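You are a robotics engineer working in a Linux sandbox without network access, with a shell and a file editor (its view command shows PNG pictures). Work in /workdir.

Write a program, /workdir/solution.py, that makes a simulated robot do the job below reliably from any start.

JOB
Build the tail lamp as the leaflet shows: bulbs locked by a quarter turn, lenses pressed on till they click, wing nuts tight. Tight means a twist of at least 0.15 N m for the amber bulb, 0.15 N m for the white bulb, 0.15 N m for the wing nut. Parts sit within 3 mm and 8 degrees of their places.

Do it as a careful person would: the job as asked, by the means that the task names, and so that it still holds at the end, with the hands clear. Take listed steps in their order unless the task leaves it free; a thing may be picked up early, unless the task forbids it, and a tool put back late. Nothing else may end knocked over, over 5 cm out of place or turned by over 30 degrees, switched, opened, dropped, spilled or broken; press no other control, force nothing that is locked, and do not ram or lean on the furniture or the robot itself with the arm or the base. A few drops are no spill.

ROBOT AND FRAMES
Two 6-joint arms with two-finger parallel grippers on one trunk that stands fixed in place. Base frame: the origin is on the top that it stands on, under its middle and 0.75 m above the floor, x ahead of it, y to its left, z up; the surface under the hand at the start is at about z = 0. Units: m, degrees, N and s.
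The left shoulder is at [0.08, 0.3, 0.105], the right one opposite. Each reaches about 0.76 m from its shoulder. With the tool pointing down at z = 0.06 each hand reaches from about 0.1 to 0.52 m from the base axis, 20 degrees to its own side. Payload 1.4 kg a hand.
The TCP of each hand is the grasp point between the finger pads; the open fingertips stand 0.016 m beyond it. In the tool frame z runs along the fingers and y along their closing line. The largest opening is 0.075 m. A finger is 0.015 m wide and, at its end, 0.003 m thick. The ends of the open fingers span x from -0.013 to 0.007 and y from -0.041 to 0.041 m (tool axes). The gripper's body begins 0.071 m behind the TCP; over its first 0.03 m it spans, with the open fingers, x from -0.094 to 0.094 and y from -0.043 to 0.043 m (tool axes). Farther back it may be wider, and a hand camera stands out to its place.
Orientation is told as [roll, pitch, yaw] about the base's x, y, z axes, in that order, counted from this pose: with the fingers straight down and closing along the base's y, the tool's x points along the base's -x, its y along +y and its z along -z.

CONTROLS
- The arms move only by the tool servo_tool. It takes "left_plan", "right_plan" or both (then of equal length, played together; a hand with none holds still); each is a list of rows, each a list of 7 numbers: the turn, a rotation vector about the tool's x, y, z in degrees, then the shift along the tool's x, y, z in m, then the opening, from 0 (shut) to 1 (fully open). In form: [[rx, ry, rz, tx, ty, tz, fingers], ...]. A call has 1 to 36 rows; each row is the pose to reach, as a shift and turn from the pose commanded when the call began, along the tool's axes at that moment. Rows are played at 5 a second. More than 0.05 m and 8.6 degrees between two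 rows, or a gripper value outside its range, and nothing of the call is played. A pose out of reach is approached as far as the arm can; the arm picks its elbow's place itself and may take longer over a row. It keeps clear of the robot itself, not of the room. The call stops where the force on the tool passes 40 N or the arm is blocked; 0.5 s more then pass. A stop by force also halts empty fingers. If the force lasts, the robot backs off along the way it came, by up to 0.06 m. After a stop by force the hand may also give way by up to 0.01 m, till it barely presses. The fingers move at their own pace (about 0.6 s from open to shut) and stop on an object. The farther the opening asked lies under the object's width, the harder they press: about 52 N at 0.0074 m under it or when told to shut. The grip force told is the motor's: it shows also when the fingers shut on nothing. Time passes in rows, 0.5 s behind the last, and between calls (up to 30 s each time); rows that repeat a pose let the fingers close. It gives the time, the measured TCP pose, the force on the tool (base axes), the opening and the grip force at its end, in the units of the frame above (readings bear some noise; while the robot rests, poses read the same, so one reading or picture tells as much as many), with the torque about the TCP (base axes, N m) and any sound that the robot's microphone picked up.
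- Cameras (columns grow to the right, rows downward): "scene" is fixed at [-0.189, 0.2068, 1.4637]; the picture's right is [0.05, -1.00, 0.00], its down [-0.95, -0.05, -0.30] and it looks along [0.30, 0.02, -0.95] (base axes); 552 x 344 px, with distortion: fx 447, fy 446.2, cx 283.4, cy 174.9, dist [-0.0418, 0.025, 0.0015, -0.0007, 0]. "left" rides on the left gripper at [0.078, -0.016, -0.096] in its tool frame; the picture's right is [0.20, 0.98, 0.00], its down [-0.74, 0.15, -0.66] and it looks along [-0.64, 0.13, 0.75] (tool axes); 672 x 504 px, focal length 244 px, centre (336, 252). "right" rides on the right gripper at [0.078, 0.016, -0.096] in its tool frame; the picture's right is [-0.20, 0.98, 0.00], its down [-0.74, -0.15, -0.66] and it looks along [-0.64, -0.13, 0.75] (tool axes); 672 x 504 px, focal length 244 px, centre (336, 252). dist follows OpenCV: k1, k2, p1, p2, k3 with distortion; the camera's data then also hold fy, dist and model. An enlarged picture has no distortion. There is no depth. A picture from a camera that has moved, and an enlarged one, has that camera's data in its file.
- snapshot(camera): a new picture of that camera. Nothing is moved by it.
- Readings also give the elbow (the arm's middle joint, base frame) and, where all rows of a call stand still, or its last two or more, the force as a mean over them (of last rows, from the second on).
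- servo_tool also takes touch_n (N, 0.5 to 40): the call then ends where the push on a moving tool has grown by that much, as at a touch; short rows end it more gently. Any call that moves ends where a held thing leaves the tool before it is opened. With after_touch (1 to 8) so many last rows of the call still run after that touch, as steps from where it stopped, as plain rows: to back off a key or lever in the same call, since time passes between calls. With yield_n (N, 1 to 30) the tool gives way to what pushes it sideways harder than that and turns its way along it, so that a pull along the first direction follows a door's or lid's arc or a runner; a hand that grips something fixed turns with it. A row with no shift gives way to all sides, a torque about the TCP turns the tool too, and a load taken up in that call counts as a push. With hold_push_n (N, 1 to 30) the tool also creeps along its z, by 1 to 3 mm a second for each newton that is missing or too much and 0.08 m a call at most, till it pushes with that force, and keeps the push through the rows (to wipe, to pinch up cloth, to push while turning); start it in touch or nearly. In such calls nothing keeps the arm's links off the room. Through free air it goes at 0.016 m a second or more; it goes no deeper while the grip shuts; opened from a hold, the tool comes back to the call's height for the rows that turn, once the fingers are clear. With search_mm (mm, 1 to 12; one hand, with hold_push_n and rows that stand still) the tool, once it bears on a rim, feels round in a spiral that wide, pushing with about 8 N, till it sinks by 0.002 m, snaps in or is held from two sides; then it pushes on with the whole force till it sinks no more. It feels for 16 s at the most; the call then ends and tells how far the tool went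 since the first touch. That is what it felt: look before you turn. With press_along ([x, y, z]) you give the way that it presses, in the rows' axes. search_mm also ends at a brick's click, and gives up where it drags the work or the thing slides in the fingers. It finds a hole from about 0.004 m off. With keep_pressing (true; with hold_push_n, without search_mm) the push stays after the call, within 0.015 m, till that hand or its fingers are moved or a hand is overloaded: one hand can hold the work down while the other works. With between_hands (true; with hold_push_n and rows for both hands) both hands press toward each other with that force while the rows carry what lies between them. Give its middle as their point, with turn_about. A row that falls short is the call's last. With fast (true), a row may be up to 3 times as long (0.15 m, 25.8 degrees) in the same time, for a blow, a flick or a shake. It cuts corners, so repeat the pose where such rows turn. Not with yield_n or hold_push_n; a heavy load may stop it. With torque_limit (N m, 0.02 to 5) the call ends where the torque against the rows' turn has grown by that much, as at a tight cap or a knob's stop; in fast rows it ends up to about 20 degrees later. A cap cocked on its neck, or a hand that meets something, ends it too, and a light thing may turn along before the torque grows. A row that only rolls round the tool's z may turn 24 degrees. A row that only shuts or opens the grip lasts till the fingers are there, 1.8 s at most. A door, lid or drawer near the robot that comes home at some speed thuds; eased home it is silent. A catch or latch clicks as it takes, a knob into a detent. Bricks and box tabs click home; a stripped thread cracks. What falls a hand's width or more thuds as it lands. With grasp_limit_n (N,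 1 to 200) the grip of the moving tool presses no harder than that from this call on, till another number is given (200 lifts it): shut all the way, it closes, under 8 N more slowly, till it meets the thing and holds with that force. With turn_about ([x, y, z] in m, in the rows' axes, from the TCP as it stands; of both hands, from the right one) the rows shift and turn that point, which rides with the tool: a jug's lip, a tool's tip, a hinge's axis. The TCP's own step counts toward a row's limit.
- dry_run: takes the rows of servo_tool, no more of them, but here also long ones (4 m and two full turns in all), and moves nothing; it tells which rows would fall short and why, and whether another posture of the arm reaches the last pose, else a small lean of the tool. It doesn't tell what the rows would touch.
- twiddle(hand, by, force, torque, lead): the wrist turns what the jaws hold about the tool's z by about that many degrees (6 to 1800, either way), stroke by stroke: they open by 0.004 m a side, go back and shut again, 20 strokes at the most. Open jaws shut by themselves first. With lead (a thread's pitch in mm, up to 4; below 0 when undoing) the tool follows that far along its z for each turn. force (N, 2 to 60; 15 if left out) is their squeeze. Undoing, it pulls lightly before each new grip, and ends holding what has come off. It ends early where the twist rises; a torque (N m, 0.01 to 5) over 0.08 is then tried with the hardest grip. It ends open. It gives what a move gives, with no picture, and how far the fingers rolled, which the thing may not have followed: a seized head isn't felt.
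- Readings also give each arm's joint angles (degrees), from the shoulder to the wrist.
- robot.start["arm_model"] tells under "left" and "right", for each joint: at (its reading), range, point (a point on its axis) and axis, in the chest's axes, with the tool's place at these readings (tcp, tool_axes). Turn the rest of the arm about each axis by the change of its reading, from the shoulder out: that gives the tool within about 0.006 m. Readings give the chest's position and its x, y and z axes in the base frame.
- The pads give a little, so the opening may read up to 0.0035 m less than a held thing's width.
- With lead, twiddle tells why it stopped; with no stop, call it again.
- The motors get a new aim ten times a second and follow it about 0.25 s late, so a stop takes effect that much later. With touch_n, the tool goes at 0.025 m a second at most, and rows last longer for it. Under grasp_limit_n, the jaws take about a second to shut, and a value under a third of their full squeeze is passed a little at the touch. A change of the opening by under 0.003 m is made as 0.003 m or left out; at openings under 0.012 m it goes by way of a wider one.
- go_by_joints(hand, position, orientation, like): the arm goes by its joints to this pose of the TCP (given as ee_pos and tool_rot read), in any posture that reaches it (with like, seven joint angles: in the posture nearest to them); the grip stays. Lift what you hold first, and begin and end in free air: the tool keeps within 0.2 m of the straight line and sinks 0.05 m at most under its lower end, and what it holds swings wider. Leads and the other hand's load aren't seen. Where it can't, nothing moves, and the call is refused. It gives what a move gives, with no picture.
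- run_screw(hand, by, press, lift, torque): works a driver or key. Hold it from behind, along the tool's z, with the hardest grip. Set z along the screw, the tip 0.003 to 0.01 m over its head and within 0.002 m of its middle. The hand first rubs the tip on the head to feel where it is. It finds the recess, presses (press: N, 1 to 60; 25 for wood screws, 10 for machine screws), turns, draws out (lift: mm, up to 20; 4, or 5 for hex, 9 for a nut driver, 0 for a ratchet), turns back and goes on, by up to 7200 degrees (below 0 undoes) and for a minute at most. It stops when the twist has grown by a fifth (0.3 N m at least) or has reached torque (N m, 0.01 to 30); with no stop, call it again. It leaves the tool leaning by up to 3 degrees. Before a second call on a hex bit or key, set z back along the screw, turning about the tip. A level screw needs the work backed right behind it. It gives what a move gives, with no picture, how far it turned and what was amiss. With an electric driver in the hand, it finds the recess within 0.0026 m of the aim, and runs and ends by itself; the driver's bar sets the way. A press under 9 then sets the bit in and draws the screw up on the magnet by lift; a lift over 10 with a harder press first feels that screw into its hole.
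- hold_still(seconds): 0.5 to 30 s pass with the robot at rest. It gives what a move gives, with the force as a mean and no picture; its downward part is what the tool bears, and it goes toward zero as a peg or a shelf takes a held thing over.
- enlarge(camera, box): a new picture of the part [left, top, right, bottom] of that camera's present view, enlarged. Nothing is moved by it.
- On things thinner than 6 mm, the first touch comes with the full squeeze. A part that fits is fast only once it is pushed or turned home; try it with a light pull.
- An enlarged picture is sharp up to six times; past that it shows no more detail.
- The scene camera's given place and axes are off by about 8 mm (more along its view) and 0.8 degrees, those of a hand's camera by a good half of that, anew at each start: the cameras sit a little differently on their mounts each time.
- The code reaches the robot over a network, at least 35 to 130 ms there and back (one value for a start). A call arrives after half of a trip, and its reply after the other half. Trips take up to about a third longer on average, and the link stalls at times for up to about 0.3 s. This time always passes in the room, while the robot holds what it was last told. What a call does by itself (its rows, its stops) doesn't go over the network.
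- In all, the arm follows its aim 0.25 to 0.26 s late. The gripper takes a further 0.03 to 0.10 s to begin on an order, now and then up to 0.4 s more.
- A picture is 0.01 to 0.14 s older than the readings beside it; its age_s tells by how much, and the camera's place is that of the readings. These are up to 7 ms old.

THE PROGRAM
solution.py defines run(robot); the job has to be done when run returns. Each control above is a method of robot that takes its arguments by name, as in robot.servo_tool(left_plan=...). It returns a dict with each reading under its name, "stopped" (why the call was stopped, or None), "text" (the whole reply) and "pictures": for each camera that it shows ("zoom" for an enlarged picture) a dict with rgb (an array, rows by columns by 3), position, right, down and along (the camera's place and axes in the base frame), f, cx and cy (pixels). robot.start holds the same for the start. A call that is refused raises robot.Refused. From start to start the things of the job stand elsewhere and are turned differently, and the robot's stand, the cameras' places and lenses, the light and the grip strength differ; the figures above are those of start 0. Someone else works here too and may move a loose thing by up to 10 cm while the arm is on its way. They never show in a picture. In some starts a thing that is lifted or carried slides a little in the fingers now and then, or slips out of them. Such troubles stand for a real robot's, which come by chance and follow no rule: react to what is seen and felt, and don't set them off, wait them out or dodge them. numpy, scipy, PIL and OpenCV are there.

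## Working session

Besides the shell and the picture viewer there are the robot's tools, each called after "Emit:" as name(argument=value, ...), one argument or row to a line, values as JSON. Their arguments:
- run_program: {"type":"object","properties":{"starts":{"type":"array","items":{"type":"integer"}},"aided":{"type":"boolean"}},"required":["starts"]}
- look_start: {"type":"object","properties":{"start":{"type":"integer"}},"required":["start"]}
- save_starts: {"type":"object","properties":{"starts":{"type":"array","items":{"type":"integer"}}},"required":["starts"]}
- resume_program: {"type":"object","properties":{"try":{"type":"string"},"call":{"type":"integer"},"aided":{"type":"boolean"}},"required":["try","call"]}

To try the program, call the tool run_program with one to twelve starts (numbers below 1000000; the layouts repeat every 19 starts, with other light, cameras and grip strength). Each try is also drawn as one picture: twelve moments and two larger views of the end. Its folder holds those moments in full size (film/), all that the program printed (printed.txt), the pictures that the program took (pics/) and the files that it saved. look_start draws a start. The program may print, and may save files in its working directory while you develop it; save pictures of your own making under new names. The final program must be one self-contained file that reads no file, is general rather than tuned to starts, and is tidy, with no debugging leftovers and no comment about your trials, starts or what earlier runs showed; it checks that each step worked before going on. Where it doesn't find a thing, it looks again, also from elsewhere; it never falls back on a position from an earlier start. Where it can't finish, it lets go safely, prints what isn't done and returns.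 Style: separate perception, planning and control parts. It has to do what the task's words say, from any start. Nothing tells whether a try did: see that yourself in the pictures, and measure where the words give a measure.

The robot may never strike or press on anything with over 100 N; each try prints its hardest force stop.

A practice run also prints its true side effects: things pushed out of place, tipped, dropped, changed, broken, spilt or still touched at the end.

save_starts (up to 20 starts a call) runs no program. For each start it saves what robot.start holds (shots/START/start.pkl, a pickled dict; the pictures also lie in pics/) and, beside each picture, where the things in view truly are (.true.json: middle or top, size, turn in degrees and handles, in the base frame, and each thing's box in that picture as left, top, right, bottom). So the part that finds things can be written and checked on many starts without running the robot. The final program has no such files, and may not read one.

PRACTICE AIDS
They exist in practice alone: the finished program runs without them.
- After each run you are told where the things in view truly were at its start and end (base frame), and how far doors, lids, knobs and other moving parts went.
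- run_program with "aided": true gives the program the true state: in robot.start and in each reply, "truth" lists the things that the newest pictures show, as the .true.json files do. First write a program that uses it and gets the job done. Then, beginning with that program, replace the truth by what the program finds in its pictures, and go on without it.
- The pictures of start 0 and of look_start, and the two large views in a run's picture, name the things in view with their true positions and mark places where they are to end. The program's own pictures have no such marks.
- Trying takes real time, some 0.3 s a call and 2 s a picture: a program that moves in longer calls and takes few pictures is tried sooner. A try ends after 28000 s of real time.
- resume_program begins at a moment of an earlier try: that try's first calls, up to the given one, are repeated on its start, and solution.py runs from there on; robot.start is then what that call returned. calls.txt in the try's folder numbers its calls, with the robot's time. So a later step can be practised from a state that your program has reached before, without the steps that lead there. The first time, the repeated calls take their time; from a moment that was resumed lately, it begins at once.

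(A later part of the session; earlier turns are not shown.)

```bash
cd /workdir && cat src/g_eyes.py src/h_charts.py src/i_scout.py
```

```text
# ======================================================================================
# Perception: measuring with the hand cameras
# ======================================================================================

class Eyes:
    """Takes pictures and measures the housing and the parts in them."""

    SIZE, FOCAL = np.array([672, 504]), 244.0
    GOOD = 0.45

    def __init__(self, robot, bench, calibration):
        self.robot, self.bench, self.calibration = robot, bench, calibration

    def view(self, arm, around=None, reach=0.06):
        """A picture; with a point to look at, an enlarged one of what lies within reach of it."""
        mount = self.calibration.mount(arm.side)
        camera = arm.tool @ mount
        local = None if around is None else apply(inv(camera), around)
        if local is None or local[2] < reach:
            picture = self.robot.snapshot(camera=arm.side)["pictures"][arm.side]
        else:
            half = np.clip(reach / local[2] * self.FOCAL * 4 / 3, 57, self.SIZE[0] / 2) * np.array([1, 0.75])
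            centre = np.clip(local[:2] / local[2] * self.FOCAL + self.SIZE / 2, half, self.SIZE - half)
            box = np.round(np.r_[centre - half, centre + half]).astype(int).tolist()
            picture = self.robot.enlarge(camera=arm.side, box=box)["pictures"]["zoom"]
        return View(picture, camera, [(inv(mount) @ T, solids) for T, solids in gripper_scene(arm.width)])

    def scene(self, arm, *without):
        if arm.load:
            arm.load.part.pose = arm.tool @ arm.load.pose
        return self.bench.scene(*without)

    def measure_fingertips(self, arm):
        """Finds the camera's mount from the outline of the open fingers."""
        view = self.view(arm, apply(arm.tool, EZ * 0.004), 0.045)
        view.gripper = []
        tool = arm.tool
        fingers = [Solid(apply(T, solid.points), "finger", solid.traced)
                   for T, solids in gripper_scene(arm.width) for solid in solids]
        fit = fit_outline([view], tool, fingers, self.scene(arm), freedom(0.3 * DEG, 4 * MM), view.pose[:3, 3])
        if fit.score > self.GOOD:
            turn = np.kron(np.eye(2), tool[:3, :3])
            self.calibration.add_fingertips(arm.side, inv(fit.pose) @ view.pose, turn.T @ fit.information @ turn)
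        return fit

    def correct(self, arm, view, camera, information):
        """Takes in a measured camera pose: the calibration learns from it and the rest is corrected."""
        view.pose = camera
        self.calibration.add_sighting(arm.side, arm.reading, arm.aim, camera, information)
        arm.correction = camera @ inv(self.calibration.camera(arm.side, arm.reading, arm.aim)[0])

    def anchor(self, arm, view, least=GOOD):
        """Measures the camera against the housing."""
        housing, steps = self.bench.housing, 1.3 * self.calibration.doubt(arm.side, arm.reading, arm.aim)
        fit = fit_outline([view], housing.pose, HOUSING, self.scene(arm, housing), steps, view.pose[:3, 3])
        if fit.score > least and fit.count * fit.score > 50:
            self.correct(arm, view, inv(fit.pose) @ view.pose, fit.information)
            return fit
        return None

    def fit_part(self, arm, view, part, T, steps, **options):
        return fit_outline([view], T, part.kind.looks(T), self.scene(arm, part), steps, apply(T, part.kind.middle),
                           **options)

    def measure(self, arm, part, shift, turn):
        """Measures a part at rest near where it is thought to be; its height and tilt tell about the camera."""
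        view, middle = self.view(arm, part.middle, max(0.04, 1.1 * part.kind.reach + 3 * shift)), part.middle
        to_part = lever(middle - view.pose[:3, 3])
        doubt = 1.3 * norm(to_part @ self.calibration.doubt(arm.side, arm.reading, arm.aim))
        spins = bool(part.kind.folds or tilt_of(part.pose) > 30 * DEG)
        fit = self.fit_part(arm, view, part, part.pose, freedom((*doubt[:2], turn * spins), (shift, shift, doubt[5])))
        if fit.score > self.GOOD:
            level, known = [2, 3, 4], fit.information
            part.pose = nudged(pose(middle), fit.step * np.isin(range(6), level)) @ pose(-middle) @ part.pose
            known = known - known[:, level] @ np.linalg.solve(known[level][:, level] + np.eye(3), known[level])
            self.correct(arm, view, part.pose @ inv(fit.pose) @ view.pose, to_part.T @ known @ to_part / 2)
        return fit

    def measure_load(self, arm):
        """Measures how the part sits in the fingers: first near where it was gripped, then as if it had slid."""
        load, tool, kind = arm.load, arm.tool, arm.load.part.kind
        view = self.view(arm, apply(tool @ load.pose, kind.middle), max(0.04, 1.2 * kind.reach))
        fits = [self.fit_part(arm, view, load.part, tool @ load.gripped, np.c_[
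            freedom((square, turn, square), (shift, 0.3 * MM, shift), tool[:3, :3]), np.r_[0, 0, 0, EZ * slide]])
            for square, turn, shift, slide in (((0.4 + (not kind.folds)) * DEG, 0.7 * DEG, 0.6 * MM, 0.1 * MM),
                                               ((0.4 + (not kind.folds)) * DEG, 4 * DEG, 1.5 * MM, 3 * MM))]
        slid = int(fits[1].score > max(fits[0].score + 0.15, self.GOOD))
        if fits[slid].score > self.GOOD:
            load.pose = inv(tool) @ fits[slid].pose
        if slid:
            load.gripped = load.pose
        return fits[slid]


# ======================================================================================
# Perception: finding things by their colours in wide pictures
# ======================================================================================

# Each tint's shade against the table's: the mean and the spread of the three measures, and how unusual it is.
TINTS = {
    "table": ((0, 0, -0.03), (0.07, 0.04, 0.12), 0.0), "dark": ((0.41, 0.12, -0.3), (0.12, 0.06, 0.1), 0.5),
    "grey": ((0.32, 0.1, -0.04), (0.09, 0.05, 0.07), 0.5), "white": ((0.29, 0.12, 0.1), (0.08, 0.06, 0.04), 0.5),
    "wood": ((0.69, -0.15, -0.08), (0.1, 0.08, 0.1), 0.5), "amber": ((1.3, -0.7, -0.1), (0.3, 0.3, 0.12), 1.5),
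    "yellow": ((0.52, -0.75, 0.05), (0.12, 0.2, 0.08), 1.5), "red": ((2.4, 0, -0.38), (0.55, 0.1, 0.12), 1.5),
    "other": ((0, 0, 0), (9, 9, 9), 7.0),
}
# How much each tint speaks for a material.
SUPPORT = {
    "table": {"table": 1}, "dark": {"dark": 1}, "brass": {"dark": 1, "wood": 1, "yellow": 1}, "wood": {"wood": 1},
    "yellow": {"yellow": 1}, "amber": {"amber": 1, "yellow": 0.5, "wood": 0.2}, "red": {"red": 1},
    "white": {"white": 1, "grey": 0.5}, "rubber": {"grey": 1, "white": 0.7},
    "steel": {"grey": 1, "white": 1, "dark": 0.6}, "frosted": {"grey": 1, "white": 1},
    "paper": {"white": 1, "grey": 1, "wood": 0.6, "dark": 0.6, "amber": 0.6, "yellow": 0.6, "red": 0.6},
}
SUPPORT = np.array([[SUPPORT.get(material, {}).get(tint, 0) for tint in TINTS] for material in COLOURS], np.float32)


def table_shade(views):
    """The shade of the table in one camera's pictures: the commonest greenish one below it."""
    shades = np.vstack([shade(view.rgb[::8, ::8])[steepness(view)[::8, ::8] > 0.6] for view in views])
    green = shades[(shades[:, 0] < -0.02) & (shades[:, 1] < -0.08) & (shades[:, 2] > 1.65)]
    return np.median(green if len(green) > 100 else shades, 0)


def steepness(view):
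    """For each pixel, the sine of the angle by which it looks down."""
    x, y = ((np.arange(size, dtype=np.float32) - centre) / view.focal for size, centre in zip(view.size, view.centre))
    right, down, along = view.pose[2, :3].astype(np.float32)
    return -(right * x + down * y[:, None] + along) / np.sqrt(1 + x ** 2 + y[:, None] ** 2)


class Sight:
    """A wide picture as tints, with the weight of each pixel and the height below which known things hide it."""

    def __init__(self, view, table, robot):
        self.view = view
        offset = shade(cv2.GaussianBlur(view.rgb, (3, 3), 0.6)) - table
        misfit = [(((offset - np.float32(mean)) / np.float32(spread)) ** 2).sum(-1) / 2 + unusual
                  for mean, spread, unusual in TINTS.values()]
        self.tints = np.argmin(misfit, 0).astype(np.uint8)
        self.weight = np.clip(steepness(view) - 0.35, 0, None) * ~view.cover(robot + view.near_things(), 6)
        self.unexplained = self.hidden = None

    def merit(self, T, solids, scene):
        """How much of a body's outline the picture shows well."""
        columns, rows = np.round(Outline(self.view, T, solids, scene, 4).pixels).astype(int).T
        return self.weight[rows, columns].sum()

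    def explain(self, scene):
        """Lets what known things account for pass as bare table."""
        self.unexplained, self.hidden = self.tints.copy(), np.full(self.tints.shape, -1, np.float32)
        solids = [(apply(T, solid.points)[:, 2].max(), T, solid) for T, some in scene for solid in some if solid.radius]
        accounted = np.zeros(self.tints.shape, np.uint8)
        for top, T, solid in sorted(solids, key=lambda entry: entry[0]):
            self.view.paint(self.hidden, T, solid, top, 3)
            self.view.paint(accounted, T, solid, solid.material, 3)
        self.unexplained[SUPPORT[accounted, self.tints] > 0.4] = 0

    def lay_on(self, origin, cell, shape):
        """Tints and weights on a level grid."""
        view = self.view
        lens = np.array([(view.focal, 0, view.centre[0]), (0, view.focal, view.centre[1]), (0, 0, 1)])
        mapping = lens @ view.pose[:3, :3].T @ np.c_[EY * cell, EX * cell, origin - view.pose[:3, 3]]
        tints, weight, hidden = (cv2.warpPerspective(image, mapping, shape[::-1],
                                                     flags=cv2.INTER_NEAREST | cv2.WARP_INVERSE_MAP)
                                 for image in (self.unexplained, self.weight, self.hidden))
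        return tints, weight * (hidden < origin[2] + 0.002)


def pattern(T, solids, cell, count=200):
    """Points on the lower part of a body as seen from above, and round it: x, y, z, material and weight."""
    points = np.vstack([apply(T, solid.points) for solid in solids])
    margin = 4 * cell
    xs, ys = (np.arange(low - margin, high + margin, cell / 2) for low, high in zip(points.min(0), points.max(0)[:2]))
    grid = np.stack(np.meshgrid(xs, ys, indexing="ij"), -1)
    eye = EZ * 20
    rays = (np.c_[grid.reshape(-1, 2), np.zeros(grid[..., 0].size)] - eye) @ T[:3, :3]
    solids = [solid for solid in solids if solid.radius]
    depths = np.array([solid.depth_along(apply(inv(T), eye), rays) for solid in solids]).reshape(-1, *grid.shape[:2])
    materials = np.array([solid.material for solid in solids])[depths.argmin(0)]
    heights = eye[2] * (1 - depths.min(0))
    inside = np.isfinite(heights)
    away, nearest = distance_transform_edt(~inside, cell / 2, return_indices=True)
    table = np.dstack([grid, heights[tuple(nearest)], materials[tuple(nearest)]])
    low = table[..., 2] < 0.07
    rows, random = [], np.random.default_rng(0)
    for where, sign in ((inside, 1), ((away > 1.2 * cell) & (away < margin), -1)):
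        chosen = random.permutation(table[where & low])[:count]
        rows.append(np.c_[chosen, np.full(len(chosen), sign / len(chosen))])
    return np.vstack(rows)


class Chart:
    """What some sights show of a stretch of the table: at each height, the share of each tint in each cell."""

    def __init__(self, sights, scene, corners, cell, margin=0.0):
        self.sights, self.cell, self.layers = sights, cell, {}
        self.low = np.min(corners, 0) - margin
        self.shape = tuple(np.ceil((np.max(corners, 0) + margin - self.low) / cell).astype(int) + 1)
        self.within = np.zeros(self.shape, np.uint8)
        cv2.fillConvexPoly(self.within, np.round((corners - self.low)[:, ::-1] / cell).astype(np.int32), 1)
        for sight in sights:
            sight.explain(scene)

    def layer(self, height):
        if height not in self.layers:
            votes = np.zeros((len(TINTS), self.shape[0] * self.shape[1]), np.float32)
            for sight in self.sights:
                tints, weight = sight.lay_on(np.r_[self.low, height], self.cell, self.shape)
                votes[tints.ravel(), np.arange(tints.size)] += weight.ravel()
            self.layers[height] = (votes / (votes.sum(0) + 0.02)).reshape(-1, *self.shape)
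        return self.layers[height]

    def table_top(self):
        """The corners of the table, as far as it was seen."""
        bare = cv2.erode((self.layer(0.0)[0] > 0.6).astype(np.uint8) * self.within, np.ones((5, 5), np.uint8))
        cells = np.argwhere(bare)
        if len(cells) < 100:
            raise Trouble("the table was not seen")
        return self.low + self.cell * cells[ConvexHull(cells, qhull_options="QJ").vertices]

    def support(self, height, material, inside):
        """How much speaks for a material in each cell; round a thing, how much speaks against its ending there."""
        tints = SUPPORT[material] if inside else (SUPPORT[material] + 1 - SUPPORT[MATERIAL["table"]]) / 2
        return np.tensordot(tints, self.layer(height), 1)

    def match(self, solids, rest, yaws):
        """How well a body matches at best, in the given rest and turned by one of the yaws, and its pose there."""
        points = pattern(rest, solids, self.cell)
        pad, level = int(norm(points[:, :2]).max() / self.cell) + 2, 2 * self.cell
        keys = [(round(z / level) * level, int(material), weight > 0) for z, material, weight in points[:, 2:]]
        support = {key: np.pad(self.support(*key), pad) for key in set(keys)}
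        best = (-1.0, rest)
        for yaw in yaws:
            total = self.within.astype(np.float32) * 2 - 2
            cells = np.round(apply(flat(0, 0, yaw), points[:, :3])[:, :2] / self.cell).astype(int) + pad
            for (i, j), key, weight in zip(cells, keys, points[:, 4]):
                cv2.scaleAdd(support[key][i:i + self.shape[0], j:j + self.shape[1]], weight, total, total)
            if total.max() > best[0]:
                at = self.low + self.cell * np.array(np.unravel_index(total.argmax(), self.shape))
                best = (float(total.max()), flat(*at, yaw) @ rest)
        return best

    def find(self, kind):
        """The best match of a kind in any of its rests."""
        matches = []
        for rest in kind.rests:
            period = kind.period(rest)
            yaws = np.linspace(0, period, int(period * (kind.reach + 0.01) / (2 * self.cell)) + 1, endpoint=False)
            matches.append(self.match(kind.front or kind.looks(rest), rest, yaws))
        return max(matches, key=lambda match: match[0])


# ======================================================================================
# Perception: what stands on the table
# ======================================================================================

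FIXTURES = [LEAFLET, LEAFLET, HOLDER, SEAL_REST]
PARTS = [AMBER_LENS, RED_LENS, WHITE_LENS, GUARD, SEAL] + [REFLECTOR] * 3 + [AMBER_BULB] + [WHITE_BULB] * 2 + [NUT] * 2


@dataclass(eq=False)
class Shot:
    """A wide picture, and the two arms as they stood."""
    arm: object
    other: object
    view: View


class Scout:
    """Finds the housing, the other things and the unknown clutter in wide pictures, and finds things again."""

    FINE, COARSE = 0.003, 0.006
    FOUND, SURE = 0.55, 0.75

    def __init__(self, bench, calibration, eyes):
        self.bench, self.calibration, self.eyes = bench, calibration, eyes
        self.table = {}

    def shoot(self, arm, other):
        return Shot(copy.copy(arm), copy.copy(other), self.eyes.view(arm))

    def aim(self, shots):
        for shot in shots:
            shot.view.pose = self.calibration.camera(shot.arm.side, shot.arm.reading, shot.arm.aim)[0]

    def sight(self, shot):
        blocks = self.calibration.fixed_blocks() + arm_blocks(shot.other) + arm_blocks(shot.arm)[:1]
        return Sight(shot.view, self.table[shot.arm.side], [(np.eye(4), [piece.solid() for piece in blocks])])

    def surroundings(self):
        return apply(self.calibration.base, [(-0.1, -0.85, 0), (0.85, -0.85, 0), (0.85, 0.85, 0), (-0.1, 0.85, 0)])[:, :2]

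    def find_housing(self, shots):
        """Sets the world's frame on the housing, with its cable toward -y; tells whether it was found."""
        self.calibration.start_from(np.eye(4))
        self.aim(shots)
        self.table = {side: table_shade([shot.view for shot in shots if shot.arm.side == side]) for side in SIDES}
        sights, guesses = [self.sight(shot) for shot in shots], []
        top = Chart(sights, [], self.surroundings(), self.COARSE).table_top()
        for _ in range(3):
            guesses.append(Chart(sights, [(T, HOUSING) for T in guesses], top, self.COARSE).find(LAMP)[1])
        for guess in guesses:
            if self.calibrate(shots, inv(guess)):
                chart = Chart(sights, [], square((0, 0), 0.005), self.FINE, 0.2)
                as_it_is, turned = (chart.match(CABLE, np.eye(4), [yaw])[0] for yaw in (0, np.pi))
                return as_it_is >= turned or self.calibrate(shots, flat(0, 0, np.pi) @ self.calibration.base)
        return False

    def calibrate(self, shots, base):
        """Measures the housing in each shot, the clearest first; tells whether enough of them showed it."""
        self.calibration.start_from(base)
        left = list(shots)
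        for least in (self.SURE, self.SURE, self.FOUND):
            self.aim(left)
            shown = [(len(Outline(shot.view, np.eye(4), HOUSING, [], 5).points), shot) for shot in left]
            for count, shot in sorted(shown, key=lambda entry: -entry[0]):
                self.aim([shot])
                if count > 60 and self.eyes.anchor(copy.copy(shot.arm), shot.view, least):
                    left.remove(shot)
        self.aim(shots)
        return len(shots) - len(left) >= 4

    def confirm(self, sights, thing):
        """Fits a thing in the sights that show it best and moves it there; gives how well it fits."""
        kind, middle, solids, scene = thing.kind, thing.middle, thing.kind.looks(thing.pose), self.bench.scene(thing)
        merits = np.array([sight.merit(thing.pose, solids, scene) for sight in sights])
        shift = 3.5 * MM + kind.reach / 60
        steps = freedom((0, 0, min(0.008 / kind.reach, kind.period(thing.pose))), (shift, shift, 0))
        fits = [fit_outline([sights[index].view], thing.pose, solids, scene, steps, middle)
                for index in np.argsort(-merits)[:4] if merits[index] > 0]
        good = [fit for fit in fits if fit.score > self.FOUND]
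        if good:
            step = np.average([fit.step for fit in good], 0, [(fit.count * fit.score) ** 2 for fit in good])
            thing.pose = nudged(pose(middle), step) @ pose(-middle) @ thing.pose
        scores = sorted(fit.score * min(1, fit.count / 12) for fit in fits)[-2:]
        return np.mean(scores) if scores else 0.0

    def look_for(self, kind, sights, corners):
        """Adds the best further thing of a kind that the sights show between the corners, if there is one."""
        cell, tried = self.COARSE if kind is LEAFLET else self.FINE, []
        while len(tried) < 4 and not (tried and tried[-1][0] > self.SURE):
            scene = self.bench.scene() + [(thing.pose, kind.looks(thing.pose)) for _, thing in tried]
            match, T = Chart(sights, scene, corners, cell, min(kind.reach, 0.1)).find(kind)
            if match < 0.1:
                break
            thing = Thing(kind, T)
            tried.append((self.confirm(sights, thing), thing))
        score, thing = max(tried, key=lambda entry: entry[0], default=(0, None))
        if score < self.FOUND:
            return None
        self.bench.things.append(thing)
        return thing

    def missing(self, kinds):
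        left = list(kinds)
        for thing in self.bench.things:
            if thing.kind in left:
                left.remove(thing.kind)
        return left

    def take_stock(self, shots):
        """Finds all that is not yet known, and keeps the rest of what is not bare table as clutter."""
        sights = [self.sight(shot) for shot in shots]
        if self.bench.top is None:
            self.bench.top = Chart(sights, self.bench.scene(), self.surroundings(), self.COARSE).table_top()
        for kind in self.missing(FIXTURES + PARTS):
            self.look_for(kind, sights, self.bench.top)
        self.bench.clutter = self.patches(Chart(sights, self.bench.scene(), self.bench.top, self.FINE, 0.05)) + self.walls()

    def patches(self, chart):
        places = np.dstack([chart.low + chart.cell * np.indices(chart.shape).transpose(1, 2, 0), np.zeros(chart.shape)])
        known = [piece.placed(thing.pose) for thing in self.bench.things for piece in thing.kind.blocks]
        cells = np.min([piece.distance(places) for piece in known + self.calibration.fixed_blocks()], 0) > 0.02
        found = [Patch(chart.within == 0, chart.low, chart.cell, 0.05)]
        for seen_at, height in ((0.006, 0.025), (0.03, 0.06), (0.06, 0.1), (0.1, 0.27)):
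            cells &= (chart.layer(seen_at)[1:].sum(0) > 0.7) & (chart.within > 0)
            cells = cv2.morphologyEx(cells.astype(np.uint8), cv2.MORPH_OPEN, np.ones((3, 3), np.uint8)) > 0
            if cells.any():
                found.append(Patch(cells, chart.low, chart.cell, height))
        return found

    def walls(self):
        """Beyond the long far edges of the table there may be a wall."""
        found = []
        for a, b in zip(self.bench.top, np.roll(self.bench.top, -1, 0)):
            edge = flat(*(a + b) / 2, np.arctan2(a[0] - b[0], b[1] - a[1]))
            if norm(b - a) > 0.3 and edge[:3, 0] @ self.calibration.base[:3, 0] > 0.5:
                found.append(block(0.2, 1.5, 0, 1.0, 0.21).placed(edge))
        return found
```

```bash
cd /workdir && cat src/k_paths.py src/l_routes.py
```

```text
# ======================================================================================
# Planning: keeping clear
# ======================================================================================

def perch(swing, radius, height, lean=0.0, roll=0.0):
    """Joint angles for the wrist standing over a place in the arm's own plane."""
    q = solve_chain(pose((radius, 0, height), tool_axes(0, lean)))
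    q[0], q[5] = swing, roll
    return q


class Space:
    """The room that one arm has, with its present opening and load, among a list of blocks."""

    TRAVEL_GAP = 0.014

    def __init__(self, arm, blocks, width, load=None):
        self.arm, self.foot, self.blocks = arm, arm.foot, blocks
        self.balls = gripper_balls(width) if load is None else np.vstack([gripper_balls(width), load])
        self.offset = arm.calibration.of(arm.side, Calibration.OFFSET)
        self.centres = np.array([piece.pose[:3, 3] for piece in blocks])
        self.extents = np.array([np.abs(piece.pose[:3, :3]) @ piece.half for piece in blocks])

    def room(self, q):
        """How far the joints are from their ends and the elbow from being straight."""
        return np.minimum(joint_room(q - self.offset), np.nan_to_num(q[..., 2] - 22 * DEG, nan=-1))

    def gaps(self, q, enough=0.04):
        """The least distance to anything for each row of joint angles, up to what is enough."""
        T, points, axes = chain(q)
        hand = self.balls[:, :3] @ T[:, :3, :3].transpose(0, 2, 1) + T[:, None, :3, 3]
        shares = np.array([0, 0.25, 0.5, 0.75, 1.0])[:, None]
        links = np.concatenate([points[:, 2:3] + shares * (points[:, 3:4] - points[:, 2:3]), points[:, 4:5],
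                                points[:, 4:5] + 0.045 * axes[:, 4:5]], 1)
        centres = apply(self.foot, np.concatenate([hand, links], 1))
        radii = np.r_[self.balls[:, 3], [0.045] * 7]
        upper = (points[:, 2] - points[:, 1])[:, None]
        along = np.clip(((hand - points[:, 1:2]) * upper).sum(-1) / UPPER_ARM[2] ** 2, 0, 1)
        own = norm(hand - points[:, 1:2] - along[..., None] * upper) - self.balls[:, 3] - 0.042
        gap = np.minimum(np.minimum((centres[..., 2] - radii).min(1), own.min(1)), enough)
        low, high = (centres - radii[:, None]).min(1), (centres + radii[:, None]).max(1)
        for piece, centre, extent in zip(self.blocks, self.centres, self.extents):
            near = np.flatnonzero(np.maximum(low - centre - extent, centre - extent - high).max(1) < gap)
            if len(near):
                gap[near] = np.minimum(gap[near], (piece.distance(centres[near]) - radii).min(1))
        return gap

    def passable(self, a, b, ends):
        """Whether the straight joint move is free; near an end of the journey less room is asked."""
        count = int(np.abs((b - a) * (0.55, 0.5, 0.4, 0.3, 0.22, 0.15)).sum() / 0.012) + 2
        q = np.linspace(a, b, count)
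        asked = np.full(count, self.TRAVEL_GAP)
        for end, gap in ends:
            asked = np.minimum(asked, gap - 1.5 * MM + 0.03 * np.abs(q - end).max(1))
        return (self.gaps(q, self.TRAVEL_GAP + MM) >= asked).all()

    def path(self, start, goal):
        """Joint angles to pass on a free way, by a lazy search over perches; None if there is none."""
        ends = list(zip((start, goal), self.gaps(np.array([start, goal]))))
        if self.passable(start, goal, ends):
            return [goal]
        random = np.random.default_rng(1)
        nodes = [solve_chain(shifted(chain(q)[0], EZ * rise)) for q in (start, goal) for rise in (0.02, 0.05, 0.08)]
        for _ in range(90):
            between = start + (goal - start) * np.clip(random.uniform(-0.3, 1.3), 0, 1)
            lean = max(0, random.uniform(-0.6, 0.9))
            nodes.append(perch(between[0] + random.normal(0, 0.15), random.uniform(0.15, 0.4) + 0.1 * lean,
                               random.uniform(0.13, 0.18) + 0.14 * lean, lean, between[5] * random.choice([1, 1, 0])))
        nodes = np.array(nodes)
        nodes = nodes[self.room(nodes) > 2 * DEG]
        nodes = np.vstack([start, goal, nodes[self.gaps(nodes) > self.TRAVEL_GAP]])
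        cost = norm((nodes[:, None] - nodes) * (1, 1, 1, 0.6, 0.5, 0.4)) + 0.1
        queue, came_from, checks = [(0.0, 0.0, 0, 0)], {}, 0
        while queue and checks < 500:
            _, spent, node, before = heapq.heappop(queue)
            if node in came_from:
                continue
            checks += 1
            if node and not self.passable(nodes[before], nodes[node], ends):
                continue
            came_from[node] = before
            if node == 1:
                way = [1]
                while came_from[way[-1]]:
                    way.append(came_from[way[-1]])
                return list(nodes[way[::-1]])
            for other in range(1, len(nodes)):
                if other not in came_from:
                    total = spent + cost[node, other]
                    heapq.heappush(queue, (total + 1.5 * cost[other, 1], total, other, node))
        return None


# ======================================================================================
# Planning: grasps, and stops on the way where one grasp will not do
# ======================================================================================

@dataclass
class Hop:
    """One carry: an arm takes the part with a grasp and puts it down at a pose."""
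    arm: object
    grasp: Grasp
    source: np.ndarray
    target: np.ndarray
    final: bool


class Planner:
    HOVER, LIFT = 0.035, 0.017
    STEP = 7.5 * DEG
    HOP_COST = 6.0

    def __init__(self, bench, calibration, arms):
        self.bench, self.calibration, self.arms = bench, calibration, arms

    def other(self, arm):
        return self.arms[SIDES[1 - SIDES.index(arm.side)]]

    def blocks(self, *without):
        return self.bench.blocks(*without) + self.calibration.fixed_blocks()

    def space(self, arm, *without, alone=False):
        """The room of an arm as it is now; alone leaves out the other arm."""
        load = arm.load
        balls = load and np.c_[apply(load.pose, load.part.kind.balls[:, :3]), load.part.kind.balls[:, 3]]
        blocks = self.blocks(load and load.part, *without) + ([] if alone else arm_blocks(self.other(arm)))
        return Space(arm, blocks, max(arm.width, arm.opening), balls)

    def posture_costs(self, space, tools, rise=HOVER, least=0.5 * MM):
        """What speaks against standing at each tool pose and coming down to it; infinite where it cannot be."""
        raised = tools + pose(EZ * rise) - np.eye(4)
        low, high = space.arm.joints_for(tools), space.arm.joints_for(raised)
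        room = np.minimum(space.room(low), space.room(high))
        costs = np.full(len(tools), np.inf)
        able = np.flatnonzero((room > 2.5 * DEG) & (tools[:, 2, 2] < -0.5))
        gap = np.full(len(tools), -1.0)
        if len(able):
            gap[able] = space.gaps(low[able], 0.006)
            able = able[gap[able] > least]
        if len(able):
            able = able[space.gaps((low[able] + high[able]) / 2, 0.006) > least]
            costs[able] = (2.5 * (1 + tools[able, 2, 2]) + np.exp(-room[able] / (6 * DEG))
                           + np.exp(-gap[able] / 0.002) + 0.1 * low[able, 5] ** 2)
        return costs

    def grasp_costs(self, arm, part, placings, putting):
        """Cost and best twin pose, for each placing of a part and each of its grasps."""
        kind, blocks = part.kind, self.blocks(part)
        twins = [kind.twins(T) for T in placings]
        ends = np.cumsum([len(some) for some in twins])
        everyone = np.vstack(twins)
        costs = np.empty((len(everyone), len(kind.grasps)))
        for index, grasp in enumerate(kind.grasps):
            opening = min(grasp.opening, grasp.width + 0.008) if putting else grasp.opening
            costs[:, index] = self.posture_costs(Space(arm, blocks, opening), everyone @ grasp.tool) + grasp.cost / 2
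        split = np.split(costs, ends[:-1])
        return np.array([some.min(0) for some in split]), [t[some.argmin(0)] for t, some in zip(twins, split)]

    def free_spots(self, part, count):
        """Places on the table, between the arms and well clear of all else."""
        base = self.calibration.base
        spots = apply(base, [(x, y, 0.01) for x in np.arange(0.12, 0.46, 0.02) for y in np.arange(-0.5, 0.51, 0.02)])
        clear = np.min([piece.distance(spots) for piece in self.blocks(part)], 0) - min(part.kind.reach, 0.05)
        ranges = np.array([norm(spots - self.calibration.foot(side)[:3, 3]) for side in SIDES])
        merit = (np.minimum(clear, 0.05) - 0.15 * np.abs(ranges - 0.33).max(0) - 0.05 * norm(spots)
                 - 10 * (clear < 0.018))
        chosen = []
        while len(chosen) < count and merit.max() > -5:
            chosen.append(spots[merit.argmax()])
            merit[norm(spots - chosen[-1]) < 0.065] = -10
        return chosen

    def stops(self, part, count):
        """Poses in which the part can be put down on the way."""
        kind, blocks, found = part.kind, self.blocks(part), []
        for spot in self.free_spots(part, count):
            for rest in kind.stops:
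                found += [flat(*spot[:2], yaw) @ rest for yaw in np.arange(0, max(kind.period(rest) - DEG, DEG), 30 * DEG)]
        balls = np.array([apply(T, kind.balls[:, :3]) for T in found]).reshape(len(found), -1, 3)
        clear = np.min([(piece.distance(balls) - kind.balls[:, 3]).min(1) for piece in blocks], 0)
        return [T for T, gap in zip(found, clear) if gap > 0.012]

    def route(self, part, goal, avoid=()):
        """The first hop of the cheapest way of a part to its goal; without a goal, to any free place."""
        kind, arms = part.kind, list(self.arms.values())

        def table(placings, putting):
            costs, poses = zip(*(self.grasp_costs(arm, part, placings, putting) for arm in arms))
            return np.stack(costs, 1), poses

        def hop(costs, poses, placing, final):
            side, index = np.unravel_index(costs.argmin(), costs.shape)
            return Hop(arms[side], kind.grasps[index], sources[side][0][index], poses[side][placing][index], final)

        (take,), sources = table([part.pose], False)
        for failed in avoid:
            take[arms.index(failed.arm), [grasp is failed.grasp for grasp in kind.grasps]] += 1.5
        if not np.isfinite(take).any():
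            raise Trouble(f"no hand can take the {kind.name} where it lies")
        if goal is not None:
            (fit,), goals = table([goal], True)
            fit[:, [not grasp.fitting for grasp in kind.grasps]] = np.inf
            if np.isfinite(take + fit).any():
                return hop(take + fit, goals, 0, True)
        for count in (5, 14, 40):
            stops = self.stops(part, count)
            if not stops:
                continue
            put, poses = table(stops, False)
            get = table([kind.settled(T) for T in stops], False)[0] if len(kind.stops) > 1 else put
            onward = np.zeros(len(stops)) if goal is None else (get + fit).min((1, 2))
            onward = np.minimum(onward, self.HOP_COST + (get + (put + onward[:, None, None]).min(0)).min((1, 2)))
            total = take + put + onward[:, None, None]
            if np.isfinite(total).any():
                best = total.min((1, 2)).argmin()
                return hop(total[best], poses, best, False)
        raise Trouble(f"no way was found to bring the {kind.name} to its place")

    def stroke(self, part, grasps, wanted):
        """The arm that turns a standing part farthest clockwise, and the tool's poses along that turn.

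        On the way the tool may lean over from one of the grasps to the next in their list.
        """
        blocks, count, options = self.blocks(part), round(2 * np.pi / self.STEP), []
        tools = np.array([[part.pose @ flat(0, 0, -k * self.STEP) @ grasp.tool for k in range(count)] for grasp in grasps])
        leaning = np.abs(np.arange(len(grasps))[:, None] - np.arange(len(grasps)))
        leaning = np.where(leaning > 1, np.inf, leaning)
        for arm in self.arms.values():
            shut, opened = (np.array([self.posture_costs(Space(arm, blocks, width), row, rise, -MM) for row in tools])
                            for width, rise in ((grasps[0].width, 0.0), (grasps[0].opening, self.LIFT)))
            for first in range(0, count, count // (part.kind.folds or count)):
                spent, ways = opened[:, first], [[tool] for tool in tools[:, first]]
                for steps in range(1, round(wanted / self.STEP) + 1):
                    at, before = (first + steps) % count, (spent + leaning).argmin(1)
                    spent = (spent + leaning).min(1) + shut[:, at] / 4
                    if not np.isfinite(spent).any():
                        break
                    ways = [ways[index] + [tool] for index, tool in zip(before, tools[:, at])]
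                    total = spent + opened[:, at]
                    options.append((total.min() - 3 * steps, arm, ways[total.argmin()]))
        cost, arm, way = min(options, key=lambda option: option[0], default=(np.inf, None, None))
        if not np.isfinite(cost):
            raise Trouble(f"no hand can turn the {part.kind.name}")
        return arm, np.array(way)

    def outlooks(self, arm, point, distances=(0.08, 0.11, 0.15, 0.2), leans=(0, -0.25, 0.3, 0.6), like=None):
        """Joint angles from which the arm's camera sees a point beyond its fingertips, best first."""
        axes = [(tool_axes(yaw, lean), lean) for yaw in np.arange(24) * 15 * DEG for lean in leans]
        tools = np.array([pose(point - distance * R[:, 2], R) for distance in distances for R, _ in axes])
        costs = np.array([1.5 * max(lean, 0) + 4 * distance for distance in distances for _, lean in axes])
        space, q = self.space(arm, alone=True), arm.joints_for(tools)
        able = np.flatnonzero(space.room(q) > 4 * DEG)
        if len(able):
            able = able[space.gaps(q[able]) > Space.TRAVEL_GAP]
        roll = q[able, 5] - (0 if like is None else like[5])
        return q[able[np.argsort(costs[able] + 0.3 * np.abs(roll))]]

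    def parking(self, arm):
        """Joint angles with the hand drawn in and turned away from the other arm."""
        outward = 1 if arm.side == "left" else -1
        q = np.array([perch(outward * swing * DEG, radius, 0.16) for swing in (60, 80, 40, 100, 120, 20)
                      for radius in (0.17, 0.14)])
        return q[self.space(arm, alone=True).gaps(q, 0.04).argmax()]
```

```bash
cd /workdir && cat src/m_arm.py src/n_hands.py src/z_job.py
```

```text
# ======================================================================================
# Control: one soft arm
# ======================================================================================

class Interrupted(Trouble):
    """The robot ended a move early."""


class Arm:
    """Moves an arm in true joint angles.

    The robot is only told shifts, so the aim of the motors is kept here. A joint rests short of its aim by
    its friction; that slack is learnt and added to every move. A force is made by aiming beyond the contact.
    """

    STIFFNESS = np.array([80.0, 80.0, 80.0, 17.0, 17.0, 17.0])
    FRICTION = np.array([0.6, 1.3, 1.0, 0.8, 0.7, 0.8]) * DEG
    TAP_GAIN = np.array([0.42, 0.6, 0.6, 0.42, 0.42, 0.42])
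    EASE = 0.25 * DEG

    def __init__(self, robot, side, calibration):
        self.robot, self.side, self.calibration = robot, side, calibration
        self.friction = {way: self.FRICTION.copy() for way in (-1, 1)}
        self.opening = FULL_OPENING
        self.correction = np.eye(4)
        self.load = None
        self.read(robot.start)
        self.aim, self.aim_known = self.reading.copy(), False

    # ---- state

    def read(self, reply):
        """Takes the readings; the tool's pose is finer than the joint angles and refines them."""
        angles = np.delete(reply[self.side + "_joint angles"], 2)
        q = (angles - JOINT_ZERO) * JOINT_SIGN[self.side] * DEG
        tool = pose(np.subtract(reply[self.side + "_ee_pos"], self.calibration.feet[self.side]),
                    Rotation.from_euler("xyz", reply[self.side + "_tool_rot"], degrees=True).as_matrix() @ TOOL_DOWN)
        scale = np.array([1, 1, 1, 10, 10, 10])
        J, error = jacobian(q) * scale[:, None], difference(tool, chain(q)[0]) * scale
        self.reading = q + np.linalg.solve(J.T @ J + np.eye(6), J.T @ error)
        self.width = reply[self.side + "_width"]
        self.force = np.array(reply[self.side + "_ft_force"])
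        self.torque = np.array(reply[self.side + "_torque"])
        self.said = reply.get("text", "")

    @property
    def foot(self):
        return self.correction @ self.calibration.foot(self.side)

    @property
    def joints(self):
        return self.calibration.true_joints(self.side, self.reading, self.aim)

    @property
    def tool(self):
        return self.foot @ chain(self.joints)[0]

    @property
    def slack(self):
        return self.aim - self.motor_angles(self.joints)

    def motor_angles(self, q):
        return q - self.calibration.joint_error(self.side, q)

    def joints_for(self, tools):
        return solve_chain(inv(self.foot) @ tools)

    def jacobian(self, point=None):
        return np.kron(np.eye(2), self.foot[:3, :3]) @ jacobian(self.joints, point)

    # ---- aims

    def take_aim(self):
        """Sets the motors' aim to a known one, where the arm stands."""
        if self.aim_known:
            return
        aim = np.clip(self.reading, JOINT_LOW + DEG, JOINT_HIGH - DEG)
        tool = chain(aim)[0]
        try:
            self.read(self.robot.go_by_joints(
                hand=self.side, position=(tool[:3, 3] + self.calibration.feet[self.side]).tolist(),
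                orientation=Rotation.from_matrix(tool[:3, :3] @ TOOL_DOWN).as_euler("xyz", degrees=True).tolist()))
            self.aim, self.aim_known = aim, True
        except self.robot.Refused:
            pass

    def rows_through(self, aims, pace, turn):
        """The aims of the rows that lead through these aims, easing in and out."""
        corners = np.clip(np.vstack([self.aim, aims]), JOINT_LOW + 0.3 * DEG, JOINT_HIGH - 0.3 * DEG)
        fine = np.vstack([corners[:1]] + [np.linspace(a, b, 9)[1:] for a, b in zip(corners, corners[1:])])
        T = chain(fine)[0]
        turned = norm(rotvec(T[1:, :3, :3] @ T[:-1, :3, :3].transpose(0, 2, 1)))
        moved = np.maximum(norm(np.diff(T[:, :3, 3], axis=0)), 0.2 * np.abs(np.diff(fine, axis=0)).max(1))
        run = np.r_[0, np.cumsum(np.maximum(moved / pace, turned / turn) + 1e-9)]
        count = int(np.ceil(run[-1])) + (run[-1] > 2)
        steps = np.ones(count)
        steps[[0, -1]] = 0.5
        at = np.cumsum(steps) / steps.sum() * run[-1]
        return np.stack([np.interp(at, run, column) for column in fine.T], 1)

    def play(self, rows, **options):
        """Plays one row for each aim."""
        for first in range(0, len(rows), 20):
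            part = rows[first:first + 20]
            steps = inv(chain(self.aim)[0]) @ chain(part)[0]
            plan = np.c_[rotvec(steps) / DEG, steps[:, :3, 3], np.full(len(part), self.opening / FULL_OPENING)]
            reply = self.robot.servo_tool(**{self.side + "_plan": plan.tolist()}, **options)
            self.read(reply)
            self.aim = np.array(part[-1])
            if reply["stopped"]:
                self.aim, self.aim_known = self.reading.copy(), False
                raise Interrupted(reply["stopped"])

    def steer(self, aims, pace=0.03, turn=7 * DEG, rest=1, **options):
        rows = self.rows_through(np.atleast_2d(aims), pace, turn)
        self.play(np.vstack([rows] + [rows[-1]] * rest), **options)

    def grip(self, opening, force=200):
        self.opening = float(np.clip(opening, 0, FULL_OPENING))
        self.play([self.aim] * 3, grasp_limit_n=force)

    def relax(self):
        """Takes all push off the joints."""
        self.steer(self.motor_angles(self.joints), pace=0.012)

    # ---- moves

    def friction_toward(self, way):
        return np.where(way > 0, self.friction[1], -self.friction[-1])

    def learn_friction(self, way, moved):
        slack = self.slack
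        for sign in (-1, 1):
            usable = (way == sign) & (moved * sign > 0.1 * DEG) & (slack * sign > 0.2 * DEG) & (slack * sign < 2.4 * DEG)
            self.friction[sign][usable] += 0.6 * (slack * sign - self.friction[sign])[usable]

    def follow(self, path, pace=0.03, turn=7 * DEG, rest=1, learn=True, **options):
        """Moves through the joint angles of a path, leading each joint by its friction."""
        start = anchor = last = self.joints
        slack, way, aims = self.slack, np.zeros(6), []
        for q in path:
            going = np.abs(q - anchor) > 0.15 * DEG
            turning = going & (np.sign(q - anchor) != way)
            way, anchor = np.where(going, np.sign(q - anchor), way), np.where(going, q, anchor)
            if turning.any():
                start = np.where(turning, last, start)
                slack = np.where(turning, self.friction_toward(way), slack)
                aims.append(self.motor_angles(last) + np.where(turning, 0.8, 1) * slack)
            aims.append(self.motor_angles(q) + slack)
            last = q
        self.steer(aims, pace, turn, rest, **options)
        if learn:
            self.learn_friction(way, self.joints - start)

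    def line_to(self, goal, step=0.006):
        """Joint angles along the straight way of the tool to a pose."""
        start = self.tool
        change = difference(goal, start)
        count = int(max(norm(change[3:]) / step, norm(change[:3]) / (4 * DEG))) + 1
        path = self.joints_for(np.array([nudged(start, change * k / count) for k in range(1, count + 1)]))
        if np.isnan(path).any() or np.abs(np.diff(np.vstack([self.joints, path]), axis=0)).max() > 25 * DEG:
            raise Trouble("the way is out of reach")
        return path

    def glide(self, goal, pace=0.012, **options):
        self.follow(self.line_to(goal), pace, **options)

    def tap(self, change, extra=0.0):
        """Turns joints by less than they would slip by themselves, with one short pulse; it leaves them at ease."""
        way = np.sign(change)
        ease = np.clip(np.where(way != 0, way, self.aim - self.reading), -self.EASE, self.EASE)
        pulse = 1.35 * self.friction_toward(way) + way * extra + change / self.TAP_GAIN
        self.play([self.reading + np.where(way != 0, pulse, ease), self.reading + ease])

    def settle(self, goal, point=(0, 0, 0), tolerance=0.4 * MM, height=1.2 * MM, heading=1.0 * DEG, tries=10):
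        """Brings a point that rides with the tool to where it lies when the tool is at the goal.

        The heavy joints make coarser steps, so the wrist makes up for what they leave over.
        """
        scale = np.array([1 / (2 * DEG), 1 / (2 * DEG), 1 / heading, 1 / tolerance, 1 / tolerance, 1 / height])
        extra = np.zeros((6, 2))
        for attempt in range(tries + 1):
            error = difference(goal @ pose(point), self.tool @ pose(point)) * scale
            there = max(norm(error[3:5]), np.abs(error).max()) < 1
            if attempt == tries or (there and np.abs(self.aim - self.reading).max() < 2 * self.EASE):
                return there
            J, change = self.jacobian(point) * scale[:, None], np.zeros(6)
            for joints in () if there else ([3, 4, 5], [1, 3, 4, 5], [1, 2, 3, 4, 5], [0, 1, 2, 3, 4, 5]):
                change[joints] = np.linalg.lstsq(J[:, joints], error, rcond=None)[0]
                if np.abs(error - J @ change).max() < 0.7:
                    break
            if np.abs(change).max() > 12 * DEG:
                raise Trouble("the arm is far from where it should be")
            if np.abs(change).max() > 1.3 * DEG:
                self.follow([self.joints + change], 0.006)
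                continue
            change[np.abs(change * norm(J.T)) < 0.3] = 0
            before, slot = self.joints, (np.arange(6), (change > 0).astype(int))
            self.tap(change, extra[slot])
            short = np.abs(change) - np.sign(change) * (self.joints - before)
            extra[slot] = np.clip(extra[slot] + 0.7 * short / self.TAP_GAIN, -0.8 * DEG, 1.5 * DEG)


# ======================================================================================
# Control: going, taking and putting down
# ======================================================================================

class Hands:
    """The basic skills. One arm works at a time while the other is parked."""

    def __init__(self, arms, planner, eyes):
        self.arms, self.planner, self.eyes = arms, planner, eyes
        self.working = set()

    def travel(self, arm, goal):
        other = self.planner.other(arm)
        if other.side in self.working:
            self.park(other)
        self.working.add(arm.side)
        self.move(arm, goal)

    def move(self, arm, goal):
        arm.take_aim()
        arm.correction = np.eye(4)
        path = self.planner.space(arm).path(arm.joints, goal)
        if path is None:
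            raise Trouble("no free way was found")
        arm.follow(path, rest=2)

    def park(self, arm):
        self.move(arm, self.planner.parking(arm))
        self.working.discard(arm.side)

    def travel_to(self, arm, tool):
        arm.correction = np.eye(4)
        goal = arm.joints_for(tool)
        if not joint_room(goal) > 0:
            raise Trouble("the place is out of reach")
        self.travel(arm, goal)

    def look_at(self, arm, point, like=None):
        """Brings the camera over a point; tells whether it could."""
        arm.correction = np.eye(4)
        outlooks = self.planner.outlooks(arm, point, like=like)
        if len(outlooks):
            self.travel(arm, outlooks[0])
        return len(outlooks) > 0

    def rise(self, arm, height, pace=0.012):
        arm.glide(shifted(arm.tool, EZ * height), pace)

    def close_on(self, arm, part, grasp):
        arm.grip(0, part.kind.squeeze)
        if not grasp.width - 4.5 * MM < arm.width < grasp.width + 2.5 * MM:
            arm.grip(grasp.opening)
            self.rise(arm, Planner.HOVER)
            raise Trouble(f"the fingers did not close well on the {part.kind.name}")

    def take(self, arm, part, grasp, source):
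        """Grips a part that has been measured, and lifts it."""
        twin = inv(part.pose) @ source
        arm.opening = grasp.opening
        self.travel_to(arm, shifted(source @ grasp.tool, EZ * Planner.HOVER))
        arm.glide(shifted(source @ grasp.tool, EZ * 0.018), rest=2)
        fit = self.eyes.measure(arm, part, 1.5 * MM, 1.5 * DEG)
        if fit.score < Eyes.GOOD:
            self.rise(arm, 0.02)
            raise Trouble(f"the {part.kind.name} is not where it was")
        goal = part.pose @ twin @ grasp.tool
        arm.glide(goal, 0.006)
        arm.settle(goal, tolerance=1.2 * MM, height=1.0 * MM, heading=1.5 * DEG, tries=3)
        self.close_on(arm, part, grasp)
        held = inv(arm.tool) @ part.pose @ twin
        meant = inv(grasp.tool)
        held[:3, :3] = rot(EY * rotvec(held[:3, :3] @ meant[:3, :3].T)[1]) @ meant[:3, :3]
        held[1, 3] = meant[1, 3]
        arm.load = Load(part, grasp, held, held, arm.width)
        self.rise(arm, Planner.HOVER)

    def let_go(self, arm, opening):
        load = arm.load
        load.part.pose = arm.tool @ load.pose
        arm.grip(opening)
        arm.load = None

    def sink(self, arm, depth, point):
        """Lowers the tool by the shoulder alone, which does not sway it. Gives how far it went."""
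        before = apply(arm.tool, point)[2]
        arm.follow([arm.joints + np.eye(6)[1] * depth / -arm.jacobian(point)[5, 1]], 0.003, rest=2, learn=False)
        return before - apply(arm.tool, point)[2]

    def push(self, arm, force, point, seconds=1.0):
        """Builds up a downward push at a point that rides with the tool."""
        load = arm.jacobian(point)[5] * -force / Arm.STIFFNESS
        aim = arm.motor_angles(arm.joints) + load
        aim[1] += arm.friction[1][1]
        arm.steer(aim, 0.012, rest=int(seconds * 5))

    def put_down(self, arm, target):
        """Sets the load on the table."""
        load = arm.load
        self.travel_to(arm, shifted(target @ inv(load.pose), EZ * Planner.HOVER))
        self.eyes.measure_load(arm)
        arm.glide(shifted(target @ inv(load.pose), EZ * 0.003), 0.008)
        self.sink(arm, 0.005, load.pose[:3, 3])
        arm.relax()
        self.let_go(arm, load.grasp.opening)
        settled = load.part.kind.settled(load.part.pose)
        load.part.pose = settled if tilt_of(target) < 30 * DEG else pose((*settled[:2, 3], target[2, 3]), target[:3, :3])
        self.rise(arm, Planner.HOVER)


# ======================================================================================
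# The job
# ======================================================================================

class Job:
    def __init__(self, robot):
        self.robot = robot
        self.calibration = Calibration({"left": np.array((0.06, 0.3, 0)), "right": np.array((0.06, -0.3, 0))})
        self.bench = Bench()
        self.arms = {side: Arm(robot, side, self.calibration) for side in SIDES}
        self.eyes = Eyes(robot, self.bench, self.calibration)
        self.planner = Planner(self.bench, self.calibration, self.arms)
        self.hands = Hands(self.arms, self.planner, self.eyes)
```

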